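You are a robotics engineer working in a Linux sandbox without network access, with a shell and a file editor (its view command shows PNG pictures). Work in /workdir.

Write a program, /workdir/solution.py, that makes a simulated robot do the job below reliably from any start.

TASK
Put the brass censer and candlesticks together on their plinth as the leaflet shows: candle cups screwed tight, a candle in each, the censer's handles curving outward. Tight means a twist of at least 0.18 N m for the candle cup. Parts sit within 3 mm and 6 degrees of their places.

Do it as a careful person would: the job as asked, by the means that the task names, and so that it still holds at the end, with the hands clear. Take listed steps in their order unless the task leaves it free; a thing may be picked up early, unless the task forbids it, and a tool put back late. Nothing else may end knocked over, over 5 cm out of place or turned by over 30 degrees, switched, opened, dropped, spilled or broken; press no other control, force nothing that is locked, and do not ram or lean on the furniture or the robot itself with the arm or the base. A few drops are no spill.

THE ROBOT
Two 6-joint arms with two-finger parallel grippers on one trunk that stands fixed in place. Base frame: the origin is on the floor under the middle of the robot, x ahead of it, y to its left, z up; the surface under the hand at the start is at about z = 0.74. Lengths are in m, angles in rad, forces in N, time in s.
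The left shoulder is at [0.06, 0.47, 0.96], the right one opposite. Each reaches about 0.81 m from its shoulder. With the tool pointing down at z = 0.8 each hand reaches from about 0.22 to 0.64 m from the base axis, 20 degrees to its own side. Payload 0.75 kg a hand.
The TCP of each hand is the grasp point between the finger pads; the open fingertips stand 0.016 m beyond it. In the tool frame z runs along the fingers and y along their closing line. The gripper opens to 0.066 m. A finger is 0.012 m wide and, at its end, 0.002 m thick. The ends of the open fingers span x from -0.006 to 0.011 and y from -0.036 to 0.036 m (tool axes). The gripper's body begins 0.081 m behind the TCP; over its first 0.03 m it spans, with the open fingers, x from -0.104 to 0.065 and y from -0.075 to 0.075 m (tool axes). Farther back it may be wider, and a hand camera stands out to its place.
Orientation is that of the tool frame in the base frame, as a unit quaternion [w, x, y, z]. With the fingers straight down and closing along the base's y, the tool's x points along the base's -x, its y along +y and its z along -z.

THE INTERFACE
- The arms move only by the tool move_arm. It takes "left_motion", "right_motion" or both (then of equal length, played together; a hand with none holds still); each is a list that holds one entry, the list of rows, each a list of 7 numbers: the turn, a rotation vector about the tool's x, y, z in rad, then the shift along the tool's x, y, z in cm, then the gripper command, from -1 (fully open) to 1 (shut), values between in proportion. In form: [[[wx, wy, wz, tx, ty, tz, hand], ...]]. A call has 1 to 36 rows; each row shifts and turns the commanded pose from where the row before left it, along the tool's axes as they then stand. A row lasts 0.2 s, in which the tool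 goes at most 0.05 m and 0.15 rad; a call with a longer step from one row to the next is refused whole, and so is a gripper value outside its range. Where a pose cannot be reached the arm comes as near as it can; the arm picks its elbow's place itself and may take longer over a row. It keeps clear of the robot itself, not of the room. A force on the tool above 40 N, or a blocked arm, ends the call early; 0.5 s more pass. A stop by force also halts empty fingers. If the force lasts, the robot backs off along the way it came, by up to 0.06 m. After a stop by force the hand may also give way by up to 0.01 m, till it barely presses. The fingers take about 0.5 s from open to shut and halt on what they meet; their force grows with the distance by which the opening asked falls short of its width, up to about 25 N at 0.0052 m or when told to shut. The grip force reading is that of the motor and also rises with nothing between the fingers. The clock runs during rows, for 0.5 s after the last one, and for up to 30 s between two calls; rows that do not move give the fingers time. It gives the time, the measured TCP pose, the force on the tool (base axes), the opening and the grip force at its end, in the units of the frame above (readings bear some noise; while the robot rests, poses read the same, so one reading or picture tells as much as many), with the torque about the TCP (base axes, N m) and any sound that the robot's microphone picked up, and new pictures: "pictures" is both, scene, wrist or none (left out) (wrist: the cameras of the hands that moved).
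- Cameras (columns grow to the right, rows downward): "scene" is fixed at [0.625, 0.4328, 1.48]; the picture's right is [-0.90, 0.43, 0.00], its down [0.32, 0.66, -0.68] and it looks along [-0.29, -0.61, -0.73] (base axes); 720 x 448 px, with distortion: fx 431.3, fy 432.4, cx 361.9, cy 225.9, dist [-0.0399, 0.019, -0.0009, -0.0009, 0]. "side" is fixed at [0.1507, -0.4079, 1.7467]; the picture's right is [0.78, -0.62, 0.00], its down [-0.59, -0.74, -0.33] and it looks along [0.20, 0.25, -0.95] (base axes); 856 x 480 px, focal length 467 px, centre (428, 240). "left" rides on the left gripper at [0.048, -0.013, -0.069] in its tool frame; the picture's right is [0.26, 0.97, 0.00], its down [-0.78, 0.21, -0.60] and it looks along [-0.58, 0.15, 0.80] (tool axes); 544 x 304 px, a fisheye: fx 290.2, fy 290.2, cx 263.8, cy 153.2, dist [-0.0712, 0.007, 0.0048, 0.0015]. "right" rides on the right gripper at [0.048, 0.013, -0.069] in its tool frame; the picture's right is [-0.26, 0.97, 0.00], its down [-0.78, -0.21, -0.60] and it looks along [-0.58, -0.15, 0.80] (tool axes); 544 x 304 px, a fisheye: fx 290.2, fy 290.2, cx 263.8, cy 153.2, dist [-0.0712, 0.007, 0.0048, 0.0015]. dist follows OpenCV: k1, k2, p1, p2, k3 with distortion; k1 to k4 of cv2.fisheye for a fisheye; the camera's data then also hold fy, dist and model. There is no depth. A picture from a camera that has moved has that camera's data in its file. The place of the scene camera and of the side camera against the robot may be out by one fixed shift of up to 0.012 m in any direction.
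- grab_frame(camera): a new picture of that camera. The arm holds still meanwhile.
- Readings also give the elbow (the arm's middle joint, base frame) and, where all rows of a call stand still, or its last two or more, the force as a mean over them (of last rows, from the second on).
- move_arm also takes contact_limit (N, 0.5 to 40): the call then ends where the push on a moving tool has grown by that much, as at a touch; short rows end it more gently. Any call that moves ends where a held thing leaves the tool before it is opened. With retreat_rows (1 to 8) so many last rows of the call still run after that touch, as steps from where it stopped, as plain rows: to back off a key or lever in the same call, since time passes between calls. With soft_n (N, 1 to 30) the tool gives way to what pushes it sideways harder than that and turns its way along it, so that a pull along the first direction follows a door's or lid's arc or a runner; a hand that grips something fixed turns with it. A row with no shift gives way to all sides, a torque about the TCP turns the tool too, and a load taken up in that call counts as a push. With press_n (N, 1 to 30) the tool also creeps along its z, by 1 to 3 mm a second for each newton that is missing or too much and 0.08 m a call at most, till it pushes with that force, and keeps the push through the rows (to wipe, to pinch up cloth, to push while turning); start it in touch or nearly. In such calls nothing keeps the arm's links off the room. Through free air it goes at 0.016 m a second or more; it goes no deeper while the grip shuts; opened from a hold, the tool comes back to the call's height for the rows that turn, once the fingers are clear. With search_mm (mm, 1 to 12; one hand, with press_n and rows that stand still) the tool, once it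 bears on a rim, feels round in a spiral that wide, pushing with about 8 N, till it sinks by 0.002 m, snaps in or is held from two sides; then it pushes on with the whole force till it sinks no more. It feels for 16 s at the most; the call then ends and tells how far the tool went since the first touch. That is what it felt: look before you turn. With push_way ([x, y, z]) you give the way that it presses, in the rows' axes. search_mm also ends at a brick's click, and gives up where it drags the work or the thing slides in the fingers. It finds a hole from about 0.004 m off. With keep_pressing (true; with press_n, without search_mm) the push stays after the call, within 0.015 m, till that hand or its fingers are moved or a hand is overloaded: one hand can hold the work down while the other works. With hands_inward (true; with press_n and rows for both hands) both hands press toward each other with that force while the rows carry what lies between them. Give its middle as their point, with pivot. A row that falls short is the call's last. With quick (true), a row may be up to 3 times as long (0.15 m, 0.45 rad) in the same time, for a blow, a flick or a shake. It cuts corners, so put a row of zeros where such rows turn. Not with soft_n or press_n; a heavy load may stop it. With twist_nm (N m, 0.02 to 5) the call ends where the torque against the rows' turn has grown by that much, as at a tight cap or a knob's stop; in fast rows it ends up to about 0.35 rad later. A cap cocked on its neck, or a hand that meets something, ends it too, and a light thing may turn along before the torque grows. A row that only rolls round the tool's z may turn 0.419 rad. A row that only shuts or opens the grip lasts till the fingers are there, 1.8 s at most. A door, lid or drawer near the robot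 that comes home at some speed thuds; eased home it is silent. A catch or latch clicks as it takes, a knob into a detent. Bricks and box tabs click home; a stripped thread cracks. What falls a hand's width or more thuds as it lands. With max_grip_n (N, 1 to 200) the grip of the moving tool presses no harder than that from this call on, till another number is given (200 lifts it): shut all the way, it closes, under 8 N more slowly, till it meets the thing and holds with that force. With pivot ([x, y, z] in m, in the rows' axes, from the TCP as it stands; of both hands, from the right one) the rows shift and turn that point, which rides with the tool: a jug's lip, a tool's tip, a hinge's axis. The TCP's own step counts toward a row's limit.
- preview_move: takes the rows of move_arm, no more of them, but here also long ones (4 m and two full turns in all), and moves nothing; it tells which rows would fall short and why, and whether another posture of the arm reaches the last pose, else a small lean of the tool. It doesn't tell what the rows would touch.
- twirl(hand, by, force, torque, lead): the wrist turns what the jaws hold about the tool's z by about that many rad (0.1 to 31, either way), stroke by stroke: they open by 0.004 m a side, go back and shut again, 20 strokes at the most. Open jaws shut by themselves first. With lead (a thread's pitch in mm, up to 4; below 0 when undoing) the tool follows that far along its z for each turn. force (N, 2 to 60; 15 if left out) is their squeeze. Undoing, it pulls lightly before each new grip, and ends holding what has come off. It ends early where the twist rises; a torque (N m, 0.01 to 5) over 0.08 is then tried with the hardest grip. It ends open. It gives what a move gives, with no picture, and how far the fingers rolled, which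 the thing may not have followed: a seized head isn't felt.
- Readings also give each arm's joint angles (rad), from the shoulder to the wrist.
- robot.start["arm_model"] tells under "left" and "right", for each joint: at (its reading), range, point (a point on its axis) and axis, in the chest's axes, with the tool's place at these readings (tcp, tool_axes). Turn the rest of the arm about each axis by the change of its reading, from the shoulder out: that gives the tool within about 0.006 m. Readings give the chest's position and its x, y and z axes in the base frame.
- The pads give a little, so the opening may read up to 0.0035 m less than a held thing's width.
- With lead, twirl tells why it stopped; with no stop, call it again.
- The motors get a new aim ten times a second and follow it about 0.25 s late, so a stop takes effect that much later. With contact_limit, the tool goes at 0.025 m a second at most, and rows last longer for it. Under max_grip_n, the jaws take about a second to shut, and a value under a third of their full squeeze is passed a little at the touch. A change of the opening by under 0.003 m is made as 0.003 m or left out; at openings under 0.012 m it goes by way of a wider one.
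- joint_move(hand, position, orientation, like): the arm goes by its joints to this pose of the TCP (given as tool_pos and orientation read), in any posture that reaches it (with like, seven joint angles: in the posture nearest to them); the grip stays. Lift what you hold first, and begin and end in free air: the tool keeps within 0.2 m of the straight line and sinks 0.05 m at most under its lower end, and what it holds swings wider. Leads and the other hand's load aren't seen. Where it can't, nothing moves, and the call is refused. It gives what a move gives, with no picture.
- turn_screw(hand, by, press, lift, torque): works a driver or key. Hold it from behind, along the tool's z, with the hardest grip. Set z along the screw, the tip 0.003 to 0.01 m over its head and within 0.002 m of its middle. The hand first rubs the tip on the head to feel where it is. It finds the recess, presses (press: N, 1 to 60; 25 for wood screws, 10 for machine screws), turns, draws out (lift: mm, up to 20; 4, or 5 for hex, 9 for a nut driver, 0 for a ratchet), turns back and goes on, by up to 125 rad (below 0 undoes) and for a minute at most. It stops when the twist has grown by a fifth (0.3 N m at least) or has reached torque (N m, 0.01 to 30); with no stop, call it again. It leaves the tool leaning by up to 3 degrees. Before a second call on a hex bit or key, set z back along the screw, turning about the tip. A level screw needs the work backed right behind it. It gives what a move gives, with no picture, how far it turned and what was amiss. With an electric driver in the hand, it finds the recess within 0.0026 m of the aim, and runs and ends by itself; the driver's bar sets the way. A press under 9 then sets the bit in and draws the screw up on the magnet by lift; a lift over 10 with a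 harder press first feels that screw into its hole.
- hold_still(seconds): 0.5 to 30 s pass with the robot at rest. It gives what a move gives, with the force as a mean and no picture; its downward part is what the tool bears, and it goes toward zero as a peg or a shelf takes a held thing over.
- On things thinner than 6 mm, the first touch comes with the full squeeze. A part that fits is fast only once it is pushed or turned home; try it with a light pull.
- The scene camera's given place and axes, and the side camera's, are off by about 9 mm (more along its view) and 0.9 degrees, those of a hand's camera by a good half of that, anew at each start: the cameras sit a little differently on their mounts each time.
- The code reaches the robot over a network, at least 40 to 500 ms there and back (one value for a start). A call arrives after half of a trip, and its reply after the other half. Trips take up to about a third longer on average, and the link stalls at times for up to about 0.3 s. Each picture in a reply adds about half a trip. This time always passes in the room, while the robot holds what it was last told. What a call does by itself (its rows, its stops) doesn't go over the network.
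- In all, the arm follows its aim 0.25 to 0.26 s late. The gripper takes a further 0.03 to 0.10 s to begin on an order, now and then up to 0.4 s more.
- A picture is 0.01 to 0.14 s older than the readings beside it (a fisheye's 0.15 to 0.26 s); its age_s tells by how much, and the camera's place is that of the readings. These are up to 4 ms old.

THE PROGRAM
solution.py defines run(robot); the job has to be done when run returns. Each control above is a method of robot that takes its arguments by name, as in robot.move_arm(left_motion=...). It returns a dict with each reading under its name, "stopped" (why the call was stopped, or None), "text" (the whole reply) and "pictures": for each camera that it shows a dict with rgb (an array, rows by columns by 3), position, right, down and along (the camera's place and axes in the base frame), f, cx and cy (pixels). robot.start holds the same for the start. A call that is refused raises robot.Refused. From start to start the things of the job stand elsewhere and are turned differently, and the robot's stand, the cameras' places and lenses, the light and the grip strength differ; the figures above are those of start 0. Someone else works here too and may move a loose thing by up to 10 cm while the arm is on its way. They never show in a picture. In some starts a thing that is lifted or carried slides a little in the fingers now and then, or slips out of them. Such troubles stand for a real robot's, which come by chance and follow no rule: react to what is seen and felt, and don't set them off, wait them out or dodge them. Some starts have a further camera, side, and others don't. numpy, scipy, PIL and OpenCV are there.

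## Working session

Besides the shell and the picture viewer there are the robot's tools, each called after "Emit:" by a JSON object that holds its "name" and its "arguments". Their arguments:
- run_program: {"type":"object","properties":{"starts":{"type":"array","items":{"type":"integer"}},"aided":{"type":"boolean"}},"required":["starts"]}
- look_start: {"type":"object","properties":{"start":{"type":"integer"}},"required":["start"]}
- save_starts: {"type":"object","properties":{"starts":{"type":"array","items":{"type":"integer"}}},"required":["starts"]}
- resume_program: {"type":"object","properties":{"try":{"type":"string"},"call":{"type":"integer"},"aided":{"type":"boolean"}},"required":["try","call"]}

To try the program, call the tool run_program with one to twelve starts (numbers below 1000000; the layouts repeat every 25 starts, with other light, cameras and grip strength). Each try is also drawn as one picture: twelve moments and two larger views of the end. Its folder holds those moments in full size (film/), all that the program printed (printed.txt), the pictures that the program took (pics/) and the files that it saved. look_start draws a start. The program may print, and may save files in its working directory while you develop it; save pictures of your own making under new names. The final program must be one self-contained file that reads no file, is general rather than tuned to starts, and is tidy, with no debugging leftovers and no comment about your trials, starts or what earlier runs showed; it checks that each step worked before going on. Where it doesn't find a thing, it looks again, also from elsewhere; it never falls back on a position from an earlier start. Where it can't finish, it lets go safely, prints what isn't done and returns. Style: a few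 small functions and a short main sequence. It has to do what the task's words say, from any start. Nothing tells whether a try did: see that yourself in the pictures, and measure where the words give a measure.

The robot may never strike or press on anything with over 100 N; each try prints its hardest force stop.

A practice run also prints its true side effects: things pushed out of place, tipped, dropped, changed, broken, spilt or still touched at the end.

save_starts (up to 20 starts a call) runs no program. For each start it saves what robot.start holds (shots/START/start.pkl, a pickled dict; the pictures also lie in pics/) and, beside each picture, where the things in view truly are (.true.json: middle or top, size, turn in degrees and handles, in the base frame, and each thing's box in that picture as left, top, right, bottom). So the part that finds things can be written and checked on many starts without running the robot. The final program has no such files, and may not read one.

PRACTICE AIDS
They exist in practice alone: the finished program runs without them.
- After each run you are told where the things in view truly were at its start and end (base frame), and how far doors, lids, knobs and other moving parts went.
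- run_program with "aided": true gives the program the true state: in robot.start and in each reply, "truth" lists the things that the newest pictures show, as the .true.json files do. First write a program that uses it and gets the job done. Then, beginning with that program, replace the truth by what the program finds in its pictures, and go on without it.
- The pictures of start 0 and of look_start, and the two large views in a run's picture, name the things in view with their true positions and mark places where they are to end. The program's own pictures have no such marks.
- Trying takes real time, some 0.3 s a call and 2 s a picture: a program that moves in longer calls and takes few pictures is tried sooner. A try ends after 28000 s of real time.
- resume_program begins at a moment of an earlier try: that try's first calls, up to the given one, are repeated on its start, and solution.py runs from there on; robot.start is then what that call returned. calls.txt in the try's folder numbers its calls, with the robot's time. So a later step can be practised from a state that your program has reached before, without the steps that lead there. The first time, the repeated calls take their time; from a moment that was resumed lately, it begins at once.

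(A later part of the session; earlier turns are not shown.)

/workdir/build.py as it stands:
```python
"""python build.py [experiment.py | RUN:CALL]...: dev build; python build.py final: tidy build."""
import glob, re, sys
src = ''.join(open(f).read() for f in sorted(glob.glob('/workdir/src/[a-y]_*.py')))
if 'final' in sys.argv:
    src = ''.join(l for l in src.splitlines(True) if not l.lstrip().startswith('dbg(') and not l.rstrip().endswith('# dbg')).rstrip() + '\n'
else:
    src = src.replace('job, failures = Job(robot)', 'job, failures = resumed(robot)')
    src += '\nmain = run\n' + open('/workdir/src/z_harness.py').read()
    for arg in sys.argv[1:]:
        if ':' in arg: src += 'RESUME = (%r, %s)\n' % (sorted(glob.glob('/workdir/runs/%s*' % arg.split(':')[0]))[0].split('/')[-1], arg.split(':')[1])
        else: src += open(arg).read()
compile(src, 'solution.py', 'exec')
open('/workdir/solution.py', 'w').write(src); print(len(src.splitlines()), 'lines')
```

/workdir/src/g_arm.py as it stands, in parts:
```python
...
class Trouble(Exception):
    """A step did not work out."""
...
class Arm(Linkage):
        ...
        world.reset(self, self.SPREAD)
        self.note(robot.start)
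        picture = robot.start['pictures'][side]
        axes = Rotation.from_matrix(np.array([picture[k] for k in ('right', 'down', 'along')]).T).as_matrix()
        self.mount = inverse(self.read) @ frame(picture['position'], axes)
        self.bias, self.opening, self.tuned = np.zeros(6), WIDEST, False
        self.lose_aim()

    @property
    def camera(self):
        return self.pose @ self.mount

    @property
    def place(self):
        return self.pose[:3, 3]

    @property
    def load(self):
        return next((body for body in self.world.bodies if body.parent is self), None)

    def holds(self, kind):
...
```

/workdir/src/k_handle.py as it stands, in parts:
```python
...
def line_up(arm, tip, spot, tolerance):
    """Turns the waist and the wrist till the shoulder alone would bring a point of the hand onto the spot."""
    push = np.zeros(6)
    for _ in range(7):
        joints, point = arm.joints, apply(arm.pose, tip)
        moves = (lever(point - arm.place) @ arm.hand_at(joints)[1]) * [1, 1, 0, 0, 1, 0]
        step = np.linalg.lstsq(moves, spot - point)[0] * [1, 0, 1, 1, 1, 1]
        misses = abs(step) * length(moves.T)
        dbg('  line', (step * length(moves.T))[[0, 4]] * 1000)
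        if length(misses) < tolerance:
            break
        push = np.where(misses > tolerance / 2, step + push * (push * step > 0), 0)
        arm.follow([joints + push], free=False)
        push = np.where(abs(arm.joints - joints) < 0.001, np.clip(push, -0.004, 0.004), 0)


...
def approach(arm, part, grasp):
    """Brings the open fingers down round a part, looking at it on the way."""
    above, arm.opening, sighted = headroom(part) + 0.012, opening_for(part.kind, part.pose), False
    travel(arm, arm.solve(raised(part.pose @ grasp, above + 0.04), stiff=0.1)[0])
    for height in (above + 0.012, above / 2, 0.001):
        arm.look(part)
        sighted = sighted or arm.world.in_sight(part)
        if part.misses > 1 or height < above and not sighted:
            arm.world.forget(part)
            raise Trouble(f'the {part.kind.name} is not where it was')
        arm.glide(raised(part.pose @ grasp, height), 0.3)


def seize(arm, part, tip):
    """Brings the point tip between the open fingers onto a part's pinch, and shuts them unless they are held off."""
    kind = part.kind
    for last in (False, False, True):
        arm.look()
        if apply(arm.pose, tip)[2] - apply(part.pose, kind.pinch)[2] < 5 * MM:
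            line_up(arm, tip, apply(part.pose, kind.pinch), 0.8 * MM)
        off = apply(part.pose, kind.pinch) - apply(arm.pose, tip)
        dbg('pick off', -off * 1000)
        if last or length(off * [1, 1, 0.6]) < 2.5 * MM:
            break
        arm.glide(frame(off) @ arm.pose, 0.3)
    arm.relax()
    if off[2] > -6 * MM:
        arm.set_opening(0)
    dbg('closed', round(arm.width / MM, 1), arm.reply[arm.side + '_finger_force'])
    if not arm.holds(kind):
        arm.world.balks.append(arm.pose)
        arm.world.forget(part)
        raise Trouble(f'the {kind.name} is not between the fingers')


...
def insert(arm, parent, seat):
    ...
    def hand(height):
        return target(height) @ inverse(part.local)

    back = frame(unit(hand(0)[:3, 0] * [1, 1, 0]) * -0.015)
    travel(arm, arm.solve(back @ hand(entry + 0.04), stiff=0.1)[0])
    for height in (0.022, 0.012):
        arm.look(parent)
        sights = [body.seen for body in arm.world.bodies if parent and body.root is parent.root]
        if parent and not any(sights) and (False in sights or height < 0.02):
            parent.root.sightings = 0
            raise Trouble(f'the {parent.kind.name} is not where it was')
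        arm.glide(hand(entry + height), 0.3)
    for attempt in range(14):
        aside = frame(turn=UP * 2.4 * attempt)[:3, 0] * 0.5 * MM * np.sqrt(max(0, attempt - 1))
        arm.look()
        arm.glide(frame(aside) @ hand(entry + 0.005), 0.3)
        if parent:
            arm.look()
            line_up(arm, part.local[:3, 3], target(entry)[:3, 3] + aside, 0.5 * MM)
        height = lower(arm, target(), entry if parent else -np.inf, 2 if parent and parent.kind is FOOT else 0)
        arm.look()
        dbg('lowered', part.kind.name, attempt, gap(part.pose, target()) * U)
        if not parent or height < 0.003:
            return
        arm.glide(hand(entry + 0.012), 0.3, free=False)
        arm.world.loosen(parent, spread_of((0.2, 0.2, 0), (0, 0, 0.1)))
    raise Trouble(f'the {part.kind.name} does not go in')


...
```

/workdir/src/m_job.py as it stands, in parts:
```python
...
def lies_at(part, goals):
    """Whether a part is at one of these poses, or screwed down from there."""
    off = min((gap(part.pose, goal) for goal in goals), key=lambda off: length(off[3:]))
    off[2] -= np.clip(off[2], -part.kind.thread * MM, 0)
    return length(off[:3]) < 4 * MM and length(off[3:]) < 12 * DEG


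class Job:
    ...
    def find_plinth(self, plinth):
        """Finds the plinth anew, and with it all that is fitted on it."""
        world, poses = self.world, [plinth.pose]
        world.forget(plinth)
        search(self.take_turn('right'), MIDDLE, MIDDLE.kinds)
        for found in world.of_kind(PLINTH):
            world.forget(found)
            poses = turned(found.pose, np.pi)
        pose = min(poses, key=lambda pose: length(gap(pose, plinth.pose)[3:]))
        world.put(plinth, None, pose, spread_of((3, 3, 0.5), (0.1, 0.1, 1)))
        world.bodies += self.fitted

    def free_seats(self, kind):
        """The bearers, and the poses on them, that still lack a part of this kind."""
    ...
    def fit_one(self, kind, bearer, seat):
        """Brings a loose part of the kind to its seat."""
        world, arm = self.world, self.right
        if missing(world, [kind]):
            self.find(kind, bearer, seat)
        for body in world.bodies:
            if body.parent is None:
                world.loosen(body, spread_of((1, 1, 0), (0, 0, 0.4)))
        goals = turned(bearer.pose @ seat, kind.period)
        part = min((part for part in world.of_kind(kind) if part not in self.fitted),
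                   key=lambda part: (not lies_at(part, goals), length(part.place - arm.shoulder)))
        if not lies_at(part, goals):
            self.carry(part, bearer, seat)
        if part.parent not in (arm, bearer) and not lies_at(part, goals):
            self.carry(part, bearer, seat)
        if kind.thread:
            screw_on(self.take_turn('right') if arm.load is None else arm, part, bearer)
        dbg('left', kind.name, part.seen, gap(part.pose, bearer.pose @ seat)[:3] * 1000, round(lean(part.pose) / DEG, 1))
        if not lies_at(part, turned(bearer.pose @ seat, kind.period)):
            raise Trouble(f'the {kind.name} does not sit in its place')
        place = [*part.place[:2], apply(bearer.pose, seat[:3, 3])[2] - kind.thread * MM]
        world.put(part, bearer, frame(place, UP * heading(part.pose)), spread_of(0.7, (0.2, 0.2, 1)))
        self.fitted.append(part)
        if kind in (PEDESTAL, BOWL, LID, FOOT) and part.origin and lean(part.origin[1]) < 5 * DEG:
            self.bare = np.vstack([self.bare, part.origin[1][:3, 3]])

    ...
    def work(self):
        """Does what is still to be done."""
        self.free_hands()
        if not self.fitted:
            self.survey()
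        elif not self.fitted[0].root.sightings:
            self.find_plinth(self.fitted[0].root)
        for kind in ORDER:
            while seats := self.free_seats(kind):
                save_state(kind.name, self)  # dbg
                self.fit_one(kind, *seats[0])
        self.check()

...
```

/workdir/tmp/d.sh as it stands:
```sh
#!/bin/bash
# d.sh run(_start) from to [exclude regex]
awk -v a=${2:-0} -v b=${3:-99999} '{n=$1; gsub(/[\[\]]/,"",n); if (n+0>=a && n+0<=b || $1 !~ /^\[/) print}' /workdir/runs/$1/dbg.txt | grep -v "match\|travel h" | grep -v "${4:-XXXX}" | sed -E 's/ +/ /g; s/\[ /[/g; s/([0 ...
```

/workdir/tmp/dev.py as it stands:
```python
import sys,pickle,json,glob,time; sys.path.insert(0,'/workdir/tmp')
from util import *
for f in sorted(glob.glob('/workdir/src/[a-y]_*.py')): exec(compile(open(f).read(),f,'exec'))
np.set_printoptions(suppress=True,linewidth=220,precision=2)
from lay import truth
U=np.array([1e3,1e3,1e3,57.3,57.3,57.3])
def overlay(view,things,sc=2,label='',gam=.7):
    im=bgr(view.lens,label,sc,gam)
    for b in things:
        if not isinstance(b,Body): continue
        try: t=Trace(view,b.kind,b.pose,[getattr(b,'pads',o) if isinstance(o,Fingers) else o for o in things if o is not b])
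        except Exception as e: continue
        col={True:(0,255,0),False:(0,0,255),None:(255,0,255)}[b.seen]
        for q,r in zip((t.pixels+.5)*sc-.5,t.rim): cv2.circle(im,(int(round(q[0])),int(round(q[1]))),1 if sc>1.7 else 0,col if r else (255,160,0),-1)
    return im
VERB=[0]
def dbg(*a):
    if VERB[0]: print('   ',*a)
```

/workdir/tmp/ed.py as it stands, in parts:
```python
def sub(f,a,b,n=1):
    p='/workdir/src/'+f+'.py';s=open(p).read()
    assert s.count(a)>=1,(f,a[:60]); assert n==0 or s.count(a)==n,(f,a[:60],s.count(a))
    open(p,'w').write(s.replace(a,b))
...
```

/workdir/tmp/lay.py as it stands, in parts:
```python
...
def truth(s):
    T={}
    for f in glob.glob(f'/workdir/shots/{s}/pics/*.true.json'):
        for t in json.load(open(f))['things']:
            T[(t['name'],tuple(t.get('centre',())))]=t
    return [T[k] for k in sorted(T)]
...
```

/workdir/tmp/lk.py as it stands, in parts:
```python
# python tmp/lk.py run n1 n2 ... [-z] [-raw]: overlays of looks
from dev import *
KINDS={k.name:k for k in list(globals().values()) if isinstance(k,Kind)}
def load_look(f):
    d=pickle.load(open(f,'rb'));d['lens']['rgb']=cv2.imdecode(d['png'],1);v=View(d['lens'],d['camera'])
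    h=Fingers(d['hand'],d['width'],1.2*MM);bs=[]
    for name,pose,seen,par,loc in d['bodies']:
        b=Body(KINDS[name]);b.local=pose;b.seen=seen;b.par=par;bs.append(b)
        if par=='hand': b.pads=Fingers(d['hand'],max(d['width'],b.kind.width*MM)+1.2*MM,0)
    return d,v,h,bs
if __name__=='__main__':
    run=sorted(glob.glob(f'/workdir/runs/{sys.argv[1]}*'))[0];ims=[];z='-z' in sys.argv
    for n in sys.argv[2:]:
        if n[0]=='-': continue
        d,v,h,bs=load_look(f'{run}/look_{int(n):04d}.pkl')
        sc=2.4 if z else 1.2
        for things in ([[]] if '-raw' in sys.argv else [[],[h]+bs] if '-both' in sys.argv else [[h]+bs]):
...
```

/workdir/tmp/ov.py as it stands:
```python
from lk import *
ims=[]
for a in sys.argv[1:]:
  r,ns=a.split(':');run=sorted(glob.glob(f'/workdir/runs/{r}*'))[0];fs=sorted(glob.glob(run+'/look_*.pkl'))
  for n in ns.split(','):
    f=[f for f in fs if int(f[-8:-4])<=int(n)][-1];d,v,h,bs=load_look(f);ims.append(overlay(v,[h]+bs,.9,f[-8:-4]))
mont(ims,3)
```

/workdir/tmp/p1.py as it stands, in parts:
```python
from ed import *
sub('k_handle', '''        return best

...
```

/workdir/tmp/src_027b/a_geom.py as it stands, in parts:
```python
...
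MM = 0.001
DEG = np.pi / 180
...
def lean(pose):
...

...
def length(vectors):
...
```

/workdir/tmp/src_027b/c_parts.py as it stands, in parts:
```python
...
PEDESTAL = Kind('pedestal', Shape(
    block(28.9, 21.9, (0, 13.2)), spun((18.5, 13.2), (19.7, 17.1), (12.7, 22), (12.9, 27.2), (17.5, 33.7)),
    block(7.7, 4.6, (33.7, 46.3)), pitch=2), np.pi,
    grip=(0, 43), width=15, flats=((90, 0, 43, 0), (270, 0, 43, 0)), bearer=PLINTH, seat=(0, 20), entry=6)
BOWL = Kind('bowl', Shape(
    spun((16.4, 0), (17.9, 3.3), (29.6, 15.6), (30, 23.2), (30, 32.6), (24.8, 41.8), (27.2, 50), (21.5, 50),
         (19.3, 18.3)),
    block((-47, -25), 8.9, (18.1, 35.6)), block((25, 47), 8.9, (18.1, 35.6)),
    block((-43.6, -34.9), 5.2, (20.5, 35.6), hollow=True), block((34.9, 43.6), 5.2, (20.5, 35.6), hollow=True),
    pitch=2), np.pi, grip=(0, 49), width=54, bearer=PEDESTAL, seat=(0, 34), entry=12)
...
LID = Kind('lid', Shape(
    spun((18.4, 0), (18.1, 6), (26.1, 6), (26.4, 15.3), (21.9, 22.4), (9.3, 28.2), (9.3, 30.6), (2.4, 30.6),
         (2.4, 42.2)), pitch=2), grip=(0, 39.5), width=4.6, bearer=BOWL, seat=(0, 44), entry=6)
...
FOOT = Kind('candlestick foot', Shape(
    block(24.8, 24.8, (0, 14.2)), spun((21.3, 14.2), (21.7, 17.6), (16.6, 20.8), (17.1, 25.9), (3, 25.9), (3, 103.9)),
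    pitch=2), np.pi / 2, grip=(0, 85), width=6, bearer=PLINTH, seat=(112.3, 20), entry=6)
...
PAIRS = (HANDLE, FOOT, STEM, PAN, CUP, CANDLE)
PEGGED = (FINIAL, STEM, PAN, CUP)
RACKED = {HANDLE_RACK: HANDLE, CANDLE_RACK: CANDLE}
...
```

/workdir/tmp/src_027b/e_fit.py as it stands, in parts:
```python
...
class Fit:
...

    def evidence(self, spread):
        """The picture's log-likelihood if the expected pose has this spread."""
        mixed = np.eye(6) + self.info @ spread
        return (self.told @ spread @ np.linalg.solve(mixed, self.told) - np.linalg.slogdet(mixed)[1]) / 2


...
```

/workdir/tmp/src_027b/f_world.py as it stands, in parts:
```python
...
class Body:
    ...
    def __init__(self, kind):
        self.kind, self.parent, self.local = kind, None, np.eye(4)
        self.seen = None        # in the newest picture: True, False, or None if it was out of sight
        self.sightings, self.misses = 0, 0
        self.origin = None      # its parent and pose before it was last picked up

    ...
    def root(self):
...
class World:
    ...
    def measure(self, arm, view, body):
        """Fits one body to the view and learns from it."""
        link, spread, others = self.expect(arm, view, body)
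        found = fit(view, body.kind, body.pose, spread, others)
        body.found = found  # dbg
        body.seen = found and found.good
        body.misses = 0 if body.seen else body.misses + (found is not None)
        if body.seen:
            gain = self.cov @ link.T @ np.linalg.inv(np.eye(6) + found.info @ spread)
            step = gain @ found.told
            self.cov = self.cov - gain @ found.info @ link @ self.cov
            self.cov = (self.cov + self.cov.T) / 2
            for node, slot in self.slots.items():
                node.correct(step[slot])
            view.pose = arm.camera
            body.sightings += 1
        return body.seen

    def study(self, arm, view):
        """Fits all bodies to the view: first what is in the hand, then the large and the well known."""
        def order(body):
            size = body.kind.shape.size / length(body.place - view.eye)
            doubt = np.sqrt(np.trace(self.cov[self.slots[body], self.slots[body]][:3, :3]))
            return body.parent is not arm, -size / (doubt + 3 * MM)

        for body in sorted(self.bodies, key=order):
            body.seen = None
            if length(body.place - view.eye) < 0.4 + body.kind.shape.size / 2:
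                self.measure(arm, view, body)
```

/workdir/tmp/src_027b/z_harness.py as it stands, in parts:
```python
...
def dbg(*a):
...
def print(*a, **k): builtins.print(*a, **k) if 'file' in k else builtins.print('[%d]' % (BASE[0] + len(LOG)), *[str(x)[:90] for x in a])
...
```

```bash
cd /workdir; bash tmp/d.sh 027_start133 400 660 "line\|down\|state" | cut -c1-120 | grep -v "look r \[[^]]*\] *$"; grep -n "finial" runs/027_start133/dbg.txt | head -20 | cut -c1-120; cd tmp; python -c "
from lk import *
print([(t['name'],t['centre']) for t in truth(8) if 'fini' in t['name']])"; python ov.py 027_start133:426,428,430,601,603,605 >/dev/null 2>&1
```

```text
[401] look r [0.1 0.6 -0.4 -0. -0.1 -0.1] lid+73/76 bowl+80/96 fini!34/8 hand+82/93
[403] look r [0.5 -0.2 0.3 -0.1 0.1 0.1] lid+75/82 bowl+71/86 fini!40/23 hand+76/93 hand+77/95
[405] look r [-0.1 -0.1 -0.1 0. 0.1 -0. ] lid+73/76 bowl+75/87 fini!39/24 hand+71/95 hand+77/94
[407] look r [0.1 0.1 -0. -0. -0. -0. ] lid+73/73 bowl+73/87 fini!32/5 hand+76/90 hand+78/95
[418] stays lid [-0.4 -0.1 1.1 -1.5 3.6 -0.3] 31 71 70
[418] look r [0.2 0.4 0.1 -0. 0.1 -0. ] lid+69/71 bowl+72/86 fini!20/0 hand+73/98 hand+79/95
[418] lowered lid 0 [-1.1 -1.0 -0.4 -0. 0.0 0.2]
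[420] look r [0.1 0. 0. 0. -0. 0. ] lid+72/88 bowl+74/92 hand+76/96 hand+81/96
[422] look r [-0.1 -0.1 -0.6 -0. -0.1 0. ] lid+71/82 bowl+72/98 fini!27/0 hand+74/96 hand+76/93
[422] left lid True [-1.0 -0.9 -0.2] 0.4
[422] plan finial cost 0.3 0 0 lid
[426] MOVED finial [25.9 11.6 -0.6 0.6 0.7 1.6] 36 67 28
[428] look r [0. 0. 0. 0. 0. 0.] fini!23/0
[430] look r [0. 0. 0. 0. 0. 0.] fini!23/0
[430] TROUBLE the finial is not where it was
[451] examined finial [705.6 -430.2] merit 40 [701.5 -430.6 770.3] lean 44
[469] examined finial [710.7 -369.0] merit 49 [708.8 -380.4 773.7] lean 32
[487] examined finial [701.4 -485.1] merit 47 [708.4 -481. 770.0] lean 25
[509] examined finial [718.4 -413.5] merit 49 [703.2 -430.2 787.3] lean 163
[509] tip right finial cost 25.2 (34, 35, 125, array([0.3, -0.6, 0.7]))
[513] look r [-0.3 2.1 -3.3 -0. 0.6 -0. ] fini+63/45
[515] look r [0.3 0.2 -0.7 -0.2 0.1 -0. ] fini+68/62
[517] MOVED finial [10.4 -0.9 -0.1 0.3 -1.3 8.3] 76 60 35
[517] look r [-0.1 0. 0.2 -0. 0.2 -0. ] fini+60/50
[519] look r [0. 0. 0. 0. 0. 0.] fini!39/11
[519] pick off [1.6 -1.0 6.3]
[521] look r [0. 0. 0. 0. 0. 0.] fini!35/10
[526] pick off [-1.0 -0.3 -3.8]
[528] look r [0. 0. 0. 0. 0. 0.] fini!29/12
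[532] pick off [0.4 -0.1 3.1]
[534] closed 0.0 25.9
[534] TROUBLE the finial is not between the fingers
[556] examined finial [760. -435.9] merit 48 [753.7 -432.2 769.7] lean 28
[556] plan finial cost 2.4 35 7 lid
[561] look r [0.4 0.2 -1.6 -0.2 0. -0. ] fini+82/61
[563] look r [1.3 -0.1 -1.5 0. 0.2 0.1] fini+78/55
[565] look r [-0.6 0.2 -0.7 -0. 0. 0. ] fini+72/56
[567] look r [-0.3 0.2 -0.3 -0.1 0.1 0. ] fini+62/45
[569] pick off [0.7 0.1 1.5]
[571] closed 0.0 25.8
[571] TROUBLE the finial is not between the fingers
[593] examined finial [782.4 -438.3] merit 52 [767.0 -435.7 768.2] lean 23
[593] plan finial cost 4.3 43 21 lid
[598] look r [-0.2 0.5 -0.7 -0.1 -0.1 -0.1] fini+80/68
[600] look r [2.4 -0.8 -1.2 -0.1 -0. 0. ] fini+80/61
[602] stays finial [-5.7 -0.4 -0.1 0.2 -1.5 -7.6] 23 57 57
[602] look r [2.6 -0.1 1.7 0.1 0.6 0.2] fini+56/43
[604] look r [0. 0. 0. 0. 0. 0.] fini!46/32
[605] pick off [0.8 0.3 3.8]
[607] closed 0.0 25.8
[607] TROUBLE the finial is not between the fingers
[631] examined finial [784.7 -439.7] merit 53 [768.5 -439.0 766.9] lean 15
[631] plan finial cost 4.6 45 30 lid
[638] look r [0.1 -0.7 0. -0.2 0.1 -0. ] fini+80/68
[640] look r [-2.1 -0.4 0.4 0.1 -0.1 0. ] fini+56/28
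[642] look r [0. 0. 0. 0. 0. 0.] fini!20/10
[642] pick off [1.3 1.0 8.3]
[644] look r [0. 0. 0. 0. 0. 0.] fini!20/10
[645] pick off [0.1 0.4 0.3]
[647] closed 0.0 25.4
[647] TROUBLE the finial is not between the fingers
40:[77] match finial [ 638.42 -427.02] 0.63
320:[422] state saved finial
321:[422] plan finial cost 0.3 0 0 lid
323:[426] MOVED finial [25.97 11.66 -0.67  0.66  0.78  1.68] 36 67 28
327:[430] TROUBLE the finial is not where it was
328:[430] state saved finial
339:[451] examined finial [ 705.6  -430.21] merit 40 [ 701.52 -430.69  770.34] lean 44
348:[469] examined finial [ 710.78 -369.05] merit 49 [ 708.82 -380.47  773.74] lean 32
357:[487] examined finial [ 701.42 -485.13] merit 47 [ 708.49 -481.    770.06] lean 25
368:[509] examined finial [ 718.44 -413.57] merit 49 [ 703.28 -430.26  787.33] lean 163
369:[509] tip right finial cost 25.2 (34, 35, 125, array([ 0.34, -0.63,  0.76]))
373:[517] MOVED finial [10.47 -0.94 -0.15  0.33 -1.36  8.38] 76 60 35
393:[534] TROUBLE the finial is not between the fingers
394:[535] state saved finial
405:[556] examined finial [ 760.   -435.93] merit 48 [ 753.73 -432.27  769.73] lean 28
406:[556] plan finial cost 2.4 35 7 lid
417:[571] TROUBLE the finial is not between the fingers
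418:[572] state saved finial
429:[593] examined finial [ 782.47 -438.35] merit 52 [ 767.05 -435.72  768.26] lean 23
430:[593] plan finial cost 4.3 43 21 lid
[('lotus bud finial', [0.253, -0.652, 0.76])]
```

View /workdir/tmp/a.png

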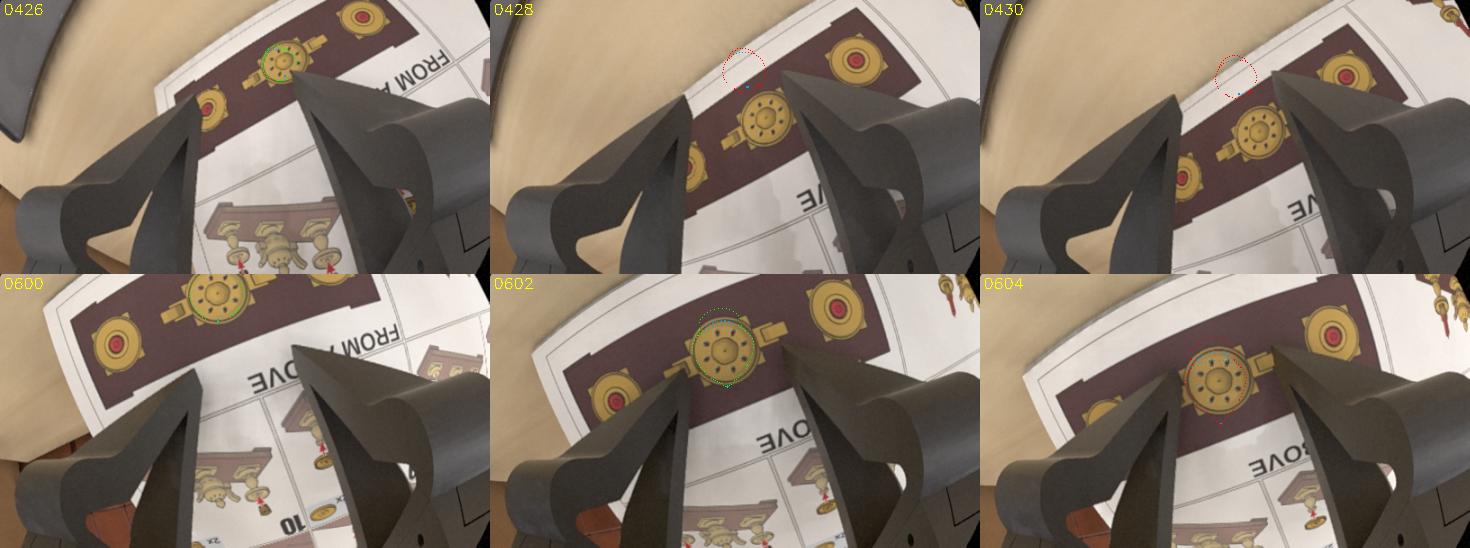

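```bash
cd /workdir; bash tmp/d.sh 028_start143 719 750 "line\|down" | cut -c1-150; echo; bash tmp/d.sh 028_start140 711 735 "line\|down" | cut -c1-150; echo; bash tmp/d.sh 028_start156 464 475 "line\|down" | cut -c1-150; echo;  bash tmp/d.sh 028_start158 675 682 "line\|down" | cut -c1-150; grep -c "MOVED plinth" runs/02[0567]_*/dbg.txt | grep -v ":0"; grep -h "MOVED plinth" runs/02[0567]_*/dbg.txt | cut -c1-120
```

```text
[719] look r [0.4 -0.9 -0.4 0.1 0. 0.1] stem+72/76
[719] in hand True [-0.5 -0.1 0.0 0.3 -0.0 0.0] 25.2
[719] PRACTICE SHIFT plinth [40.7 -20.4 0. 0. 0. -7.2]
[724] MOVED plinth [-2.7 -9.2 -0.4 -0.1 -0.0 7.4] 341 64 26
[724] look r [0.4 -0.2 0.5 0. 0.1 -0.1] stem+70/60 cand+83/81 cand+83/78 foot!26/10
[726] look r [-0.1 0. -0.1 -0. 0. -0.1] stem+71/65 cand+86/84 cand+85/82 foot!8/4
[728] look r [0.3 -0.2 0.1 -0. 0.2 0.1] stem+70/62 cand+86/86 foot!10/3
[730] look r [0.1 0.1 -0. 0. -0. -0. ] stem+70/64 cand+85/84 foot!9/4
[741] STOP move_arm stopped in row 2 (right hand): it sank and bears again, or is held from two sides; the commanded pose is now t
[741] SEARCH stem [[0.0, -0.0, -0.0]]
[745] SEARCH stem [[-0.0, 0.0, -0.0]]

[711] look r [0.2 0.1 0.1 -0.1 0.2 0.1] stem+73/73 foot+67/64
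[711] in hand True [-0.8 -0.0 0.1 0.0 0.5 0. ] 25.2
[711] PRACTICE SHIFT plinth [-13.8 34.7 0. 0. 0. 8.2]
[716] MOVED plinth [5.7 11.8 0.1 0.0 -0.0 -8.4] 519 65 22
[716] look r [-0.4 -0.1 0.1 0.1 0. 0. ] stem+69/60 foot!38/43 cand+82/75
[718] look r [0.2 0.1 -0.3 -0. -0.1 -0.2] stem+67/60 foot!21/5
[720] look r [-0.3 0.5 -0. 0.1 0. 0. ] plin!49/63 stem+67/55 foot!19/3 cand+81/74
[722] look r [-0. 0.2 0.1 -0. -0. -0.1] plin!50/63 stem+68/58 foot!18/5 cand+81/76

[464] look r [0.3 0. 0.4 -0.1 0.1 -0.1] bowl+70/85 pede+74/83 foot+72/66
[464] in hand True [-0.3 -0.1 -0.6 0.0 -0.9 0.0] 6.2
[464] PRACTICE SHIFT plinth [-21.3 -36.2 0. 0. 0. -13.3]
[470] MOVED plinth [11.0 -10.1 -0.8 0.2 -0.0 13.6] 963 55 30
[470] look r [0.9 1.4 -0.5 -0.4 0.1 -0.2] cand+82/80 foot!44/25
[472] look r [0.2 0.7 0.7 0. 0.3 -0.2] plin!24/23 lid!52/15 bowl!20/0 hand!33/19 foot!35/20
[472] TROUBLE the plinth is not where it was

[675] look r [-0.4 -0. 0.2 -0.1 0. -0. ] stem+74/75
[675] in hand True [-1.2 -0.0 -0.0 -0.0 -0.1 0.0] 25.3
[675] PRACTICE SHIFT plinth [9.6 61.2 0. 0. 0. -4.5]
[680] look r [0.9 -1.6 0.2 0.2 0.1 -0. ] plin!20/7 stem+73/71 foot!24/0 cand+82/79 cand+83/77
[680] TROUBLE the candlestick foot is not where it was
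```

```bash
cd /workdir; cat > tmp/st3.py <<'EOF'
import re,glob,collections,numpy as np
# bearer sightings in the first two looks of an insert, in good runs
bear={'pedestal':'plin','bowl':'pede','handle':'bowl','lid':'bowl','finial':'lid','candlestick foot':'plin','stem':'foot','drip pan':'foot','candle cup':'foot','candle':'cup'}
c=collections.Counter();out=[]
for f in sorted(glob.glob('runs/02[0567]_start*/dbg.txt')):
    L=open(f).read().splitlines(); cur=None
    for i,l in enumerate(L):
        m=re.match(r'\[(\d+)\] plan (?:right )?(.*?) (?:cost|pitch)',l)
        if m and m.group(2) in bear: cur=m.group(2)
        if re.match(r'\[(\d+)\] (near|plan left|tip)',l): cur=None
        if cur and 'in hand' in l:
            looks=[x for x in L[i+1:i+9] if ' look ' in x][:4]
            for k,x in enumerate(looks):
                neg=re.findall(r'(\w+)!(\d+)/(\d+)',x); 
                bad=[n for n in neg if int(n[2])<6]
                c[len(bad)]+=1
                if bad: out.append((f[5:18],x[:6],cur,k,bad,re.findall(r'(\w+)\+',x)))
            cur=None
print(c)
for o in out[:70]: print(*o)
EOF
python tmp/st3.py | cut -c1-170
```

```text
Counter({0: 1836, 1: 12})
020_start104/ [1590] candle cup 1 [('lid', '57', '0')] ['pan', 'cup', 'pan', 'bowl']
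020_start104/ [1592] candle cup 2 [('lid', '59', '0')] ['pan', 'cup', 'pan', 'foot', 'bowl']
020_start108/ [1175] candle cup 3 [('lid', '55', '3')] ['bowl', 'pede', 'fini', 'pan', 'cup', 'foot']
020_start115/ [1574] candle cup 3 [('lid', '56', '4')] ['bowl', 'stem', 'cup', 'foot', 'foot', 'pan']
025_start15/d [439]  stem 3 [('cand', '30', '0')] ['foot', 'foot', 'cand', 'stem']
027_start129/ [1244] candle cup 3 [('lid', '63', '1')] ['bowl', 'cup', 'pan', 'pan', 'foot']
027_start131/ [149]  pedestal 0 [('hand', '32', '0')] ['pede']
027_start133/ [179]  pedestal 0 [('fini', '22', '0')] ['pede']
027_start133/ [181]  pedestal 1 [('fini', '24', '0')] ['pede']
027_start133/ [183]  pedestal 2 [('fini', '24', '0')] ['plin', 'pede']
027_start133/ [185]  pedestal 3 [('fini', '23', '0')] ['plin', 'pede']
027_start133/ [407]  lid 3 [('fini', '32', '5')] ['lid', 'bowl', 'hand', 'hand']
```

```bash
cd /workdir; bash tmp/d.sh 028_start144 135 175 "line" | cut -c1-150; grep -h "lowered pedestal\|left pedestal" runs/02[06-8]_*/dbg.txt | awk '{printf "%s\n", $0}' | sed -E 's/ +/ /g; s/\[ /[/g; s/([0-9]\.[0-9])[0-9]+/\1/g' | awk '/lowered/{l=$0} /left/{print l, "|", $NF, $(NF-1)}' | cut -c1-100
```

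```text
[136] closed 15.6 21.9
[137] look r [0. -0. -0.4 0. 0. 0. ] pede+74/72
[139] look r [0.1 0.1 0.1 -0. -0. 0. ] pede+76/81
[139] in hand True [-0.3 -0.1 -0.3 -0.2 0.3 0.1] 15.6
[144] stays pedestal [1.3 -0.6 1.3 -1.0 -2.7 -0.1] 44 75 70
[144] look r [-0.7 -1.2 -2.1 0.1 0. -0.1] pede+69/73 hand!12/0
[146] look r [-0.1 0. 0.2 -0.1 0. 0. ] pede+74/75 rack!20/4
[148] look r [-0.3 0.1 0. -0. 0. 0.1] pede+74/71 rack!15/0
[150] look r [-0.3 -0.4 -0.1 -0. -0.2 0.1] plin+80/69 pede+75/71 rack!27/5
[155] down 0 0 [-0.4 -0.6 6.9 -0.3 -0.1 0.2]
[156] down 0 0 [-2.0 -2.1 3.2 -0.6 0.2 0.2]
[157] down 1 0 [-2.0 -2.2 3.2 -0.6 0.2 0.2]
[158] down 2 0 [-2. -2.4 3.0 -0.8 0.2 0.2]
[160] look r [0.2 0.6 -0.4 -0.1 0.1 0. ] plin+80/69 pede+76/69 rack!9/0
[160] lowered pedestal 0 [-0.8 -2.1 2.8 -1.0 -0.6 0.1]
[162] look r [-0.1 -0.7 -0.1 0.1 -0.1 -0. ] pede+73/70 rack!7/0
[164] stays pedestal [1.1 -0.2 1.1 -0.5 -2.5 -0.1] 29 74 70
[164] look r [-0.4 -0.5 0.1 -0. -0. 0.1] plin+80/69 pede+69/75 rack!8/0
[166] down 0 0 [0.4 0.5 7.3 0.1 -0.3 0.2]
[167] down 0 0 [-0.3 -0.1 5. 0.0 -0. 0.2]
[168] down 0 0 [-0.8 -0.8 2.8 -0.2 0.1 0.2]
[169] down 1 0 [-0.7 -0.7 2.7 -0.2 0.1 0.2]
[170] down 2 0 [-0.7 -0.6 2.6 -0.2 0.1 0.2]
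[172] look r [-0.2 -0.1 0. 0. 0. 0. ] plin+79/67 pede+76/64 rack!23/8
[172] lowered pedestal 1 [-0.4 -0.6 2.6 -0.3 -0.3 0.1]
[174] look r [-0. -0. 0.1 0. -0. -0. ] plin+80/76 pede+68/66
[145] lowered pedestal 0 [0.8 -1.1 -2.4 -0.3 0.3 0.1] | 0.2 -2.4]
[201] lowered pedestal 3 [0.7 0.0 -0.9 -0.3 0.5 -0.0] | 0.3 -1.5]
[148] lowered pedestal 0 [1.0 -0.2 0.3 0.5 -0.4 0.0] | 0.7 -1.0]
[154] lowered pedestal 0 [0.7 -1.2 -0.4 -0.7 -0.5 -0.1] | 1.4 -1.4]
[167] lowered pedestal 1 [0.8 -0.6 -1.9 -0.2 -0.1 0.3] | 0.9 -2.0]
[180] lowered pedestal 1 [0.8 0.0 2.6 -0.0 0.0 0.1] | 0.6 -0.1]
[177] lowered pedestal 2 [1.3 -1.1 2.2 -0.3 -0.0 0.2] | 0.7 -0.3]
[183] lowered pedestal 2 [0.4 -1.3 -1.9 -0.7 -0.1 -0.1] | 0.3 -1.9]
[181] lowered pedestal 2 [1.3 -0.5 2.4 0.0 -0.0 -0.0] | 0.3 -0.3]
[279] lowered pedestal 8 [0.1 1.2 1.0 -0.1 0.0 0.0] | 0.7 -0.9]
[140] lowered pedestal 0 [0.0 -1.0 -1.7 0.2 0.4 -0.1] | 0.7 ]
[205] lowered pedestal 3 [0.1 -0.5 -1.1 -0.3 0.7 0.0] | 0.7 -1.2]
[158] lowered pedestal 2 [0.4 0.6 3.0 -0.1 0.1 0.1] | 0.9 ]
[183] lowered pedestal 0 [-0.4 -1.5 2.3 -0.2 0.2 -0.2] | 0.7 -0.4]
[211] lowered pedestal 3 [0.2 0.7 2.8 -0.1 0.4 0.0] | 0.9 0.1]
[292] lowered pedestal 0 [1.0 -0.8 -1.8 -0.9 -0.7 -0.1] | 1.2 -2.3]
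[258] lowered pedestal 3 [0.8 -0.3 -1.6 -0.2 0. -0.1] | 0.4 -2.0]
[151] lowered pedestal 0 [0.7 1.0 -1.0 -0.3 0.8 -0.2] | 0.8 -1.4]
[163] lowered pedestal 2 [0.6 -0.1 -1.4 -0.1 0.1 -0.0] | 0.3 -1.7]
[269] lowered pedestal 6 [0.0 2.6 0.1 0.0 0.4 -0.0] | 1.1 -1.6]
[152] lowered pedestal 0 [1.3 -0.2 2.8 -0.1 -0.1 -0.5] | 1.2 -0.1]
[193] lowered pedestal 0 [0.6 -1.0 -1.5 -0.8 0.3 0.3] | 0.8 -2.0]
[173] lowered pedestal 0 [1.0 0.1 -1.4 -0.3 0.0 0.3] | 0.1 -1.5]
[159] lowered pedestal 1 [1.1 -0.6 -1.2 -0.2 -0.1 -0.1] | 0.4 -1.5]
[144] lowered pedestal 0 [-0.1 -0.3 -1.3 -0.2 1.0 0.2] | 0.2 -1.4]
[210] lowered pedestal 5 [0.4 0.1 -1.4 -0.8 0.7 0.1 ] | 1.2 -1.8]
[234] lowered pedestal 3 [1.6 -0.4 2.7 -0.0 -0.2 0.1 ] | 0.5 -0.2]
[165] lowered pedestal 0 [0.9 -1.0 -2.5 -0.2 -0.0 -0.1] | 1.0 -2.7]
[172] lowered pedestal 2 [0.2 0.6 3.2 0.1 0.3 0.1] | 0.2 0.3]
[210] lowered pedestal 1 [0.7 0.0 -1.4 -0.1 0.4 -0.1] | 0.6 -2.0]
[138] lowered pedestal 0 [-0.6 1.3 -1.6 0.0 0.2 0.3] | 0.7 ]
[201] lowered pedestal 0 [0.9 -0.3 -1.0 -0.0 -0.0 0.1 ] | 0.2 -1.0]
[218] lowered pedestal 5 [0.4 -0.7 1.5 -0.0 -0.1 -0.0] | 0.5 -0.2]
[164] lowered pedestal 1 [0.5 0.1 -1.9 0.0 0.1 0.1] | 0.7 -1.9]
[172] lowered pedestal 1 [-0.4 -0.6 2.6 -0.3 -0.3 0.1] | 6.4 1.1]
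[158] lowered pedestal 0 [0.0 -0.4 -1.0 -0.4 0.3 0.1] | 0.4 -1.1]
[143] lowered pedestal 0 [1.1 -1.0 -1.6 -0.7 -0.5 0.3] | 1.9 -2.0]
[197] lowered pedestal 3 [0.9 0.4 -2.1 -1.0 0.7 -0.2] | 0.8 -2.3]
```

```bash
cd /workdir; cp -r src tmp/src_028; cat tmp/ed.py; cat > tmp/p.py <<'EOF'
from ed import *
sub('e_fit', '''    def evidence(self''', '''    @property
    def blank(self):
        return bool(self.met + 3 * self.border < 0.5)

    def evidence(self''')
sub('f_world', '''        self.sightings, self.misses = 0, 0
''', '''        self.gone = False       # whether that picture showed nothing like it in its place
        self.doubted = False    # whether it has to be found anew
        self.sightings, self.misses = 0, 0
''')
sub('f_world', '''        body.seen = found and found.good
''', '''        body.seen, body.gone = found and found.good, found and found.blank
''')
sub('f_world', '''            body.seen = None
''', '''            body.seen = body.gone = None
''')
sub('k_handle', '''    for _ in range(7):
        joints, point''', '''    for tolerance in tolerance * 1.15 ** np.arange(7):
        joints, point''')
sub('k_handle', "if part.misses > 1 or height < above and not sighted:", "if part.misses > 1 or height < above and (part.gone or not sighted):")
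sub('k_handle', "for last in (False, False, True):", "for last in (False, False, False, True):")
sub('k_handle', '''        if parent and not any(sights) and (False in sights or height < 0.02):
            parent.root.sightings = 0
''', '''        if parent and (parent.gone or not any(sights) and (False in sights or height < 0.02)):
            parent.root.doubted = True
''')
sub('k_handle', '''    raise Trouble(f'the {part.kind.name} does not go in')''', '''    parent.root.doubted = True
    raise Trouble(f'the {part.kind.name} does not go in')''')
sub('m_job', '''        elif not self.fitted[0].root.sightings:''', '''        elif self.fitted[0].root.doubted:''')
sub('m_job', '''        world.bodies += self.fitted
''', '''        world.bodies += self.fitted
        plinth.doubted = False
''')
sub('m_job', '''    return length(off[:3]) < 4 * MM and length(off[3:]) < 12 * DEG
''', '''    caught = part.kind in BROAD and part.seen and lean(part.pose) > 4 * DEG
    return length(off[:3]) < 4 * MM and length(off[3:]) < 12 * DEG and not caught
''')
sub('m_job', "if kind in (PEDESTAL, BOWL, LID, FOOT) and", "if kind in BROAD and")
sub('c_parts', "PEGGED = ", "BROAD = (PEDESTAL, BOWL, LID, FOOT)\nPEGGED = ")
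EOF
cd tmp && python p.py && cd .. && python build.py; diff -r src tmp/src_028 | grep -c '^<'
```

```text
def sub(f,a,b,n=1):
    p='/workdir/src/'+f+'.py';s=open(p).read()
    assert s.count(a)>=1,(f,a[:60]); assert n==0 or s.count(a)==n,(f,a[:60],s.count(a))
    open(p,'w').write(s.replace(a,b))
def cut(f,a,z,b):
    p='/workdir/src/'+f+'.py';s=open(p).read();i=s.index(a);j=s.index(z,i+1) if z else len(s)
    open(p,'w').write(s[:i]+b+s[j:])
2092 lines
20
```

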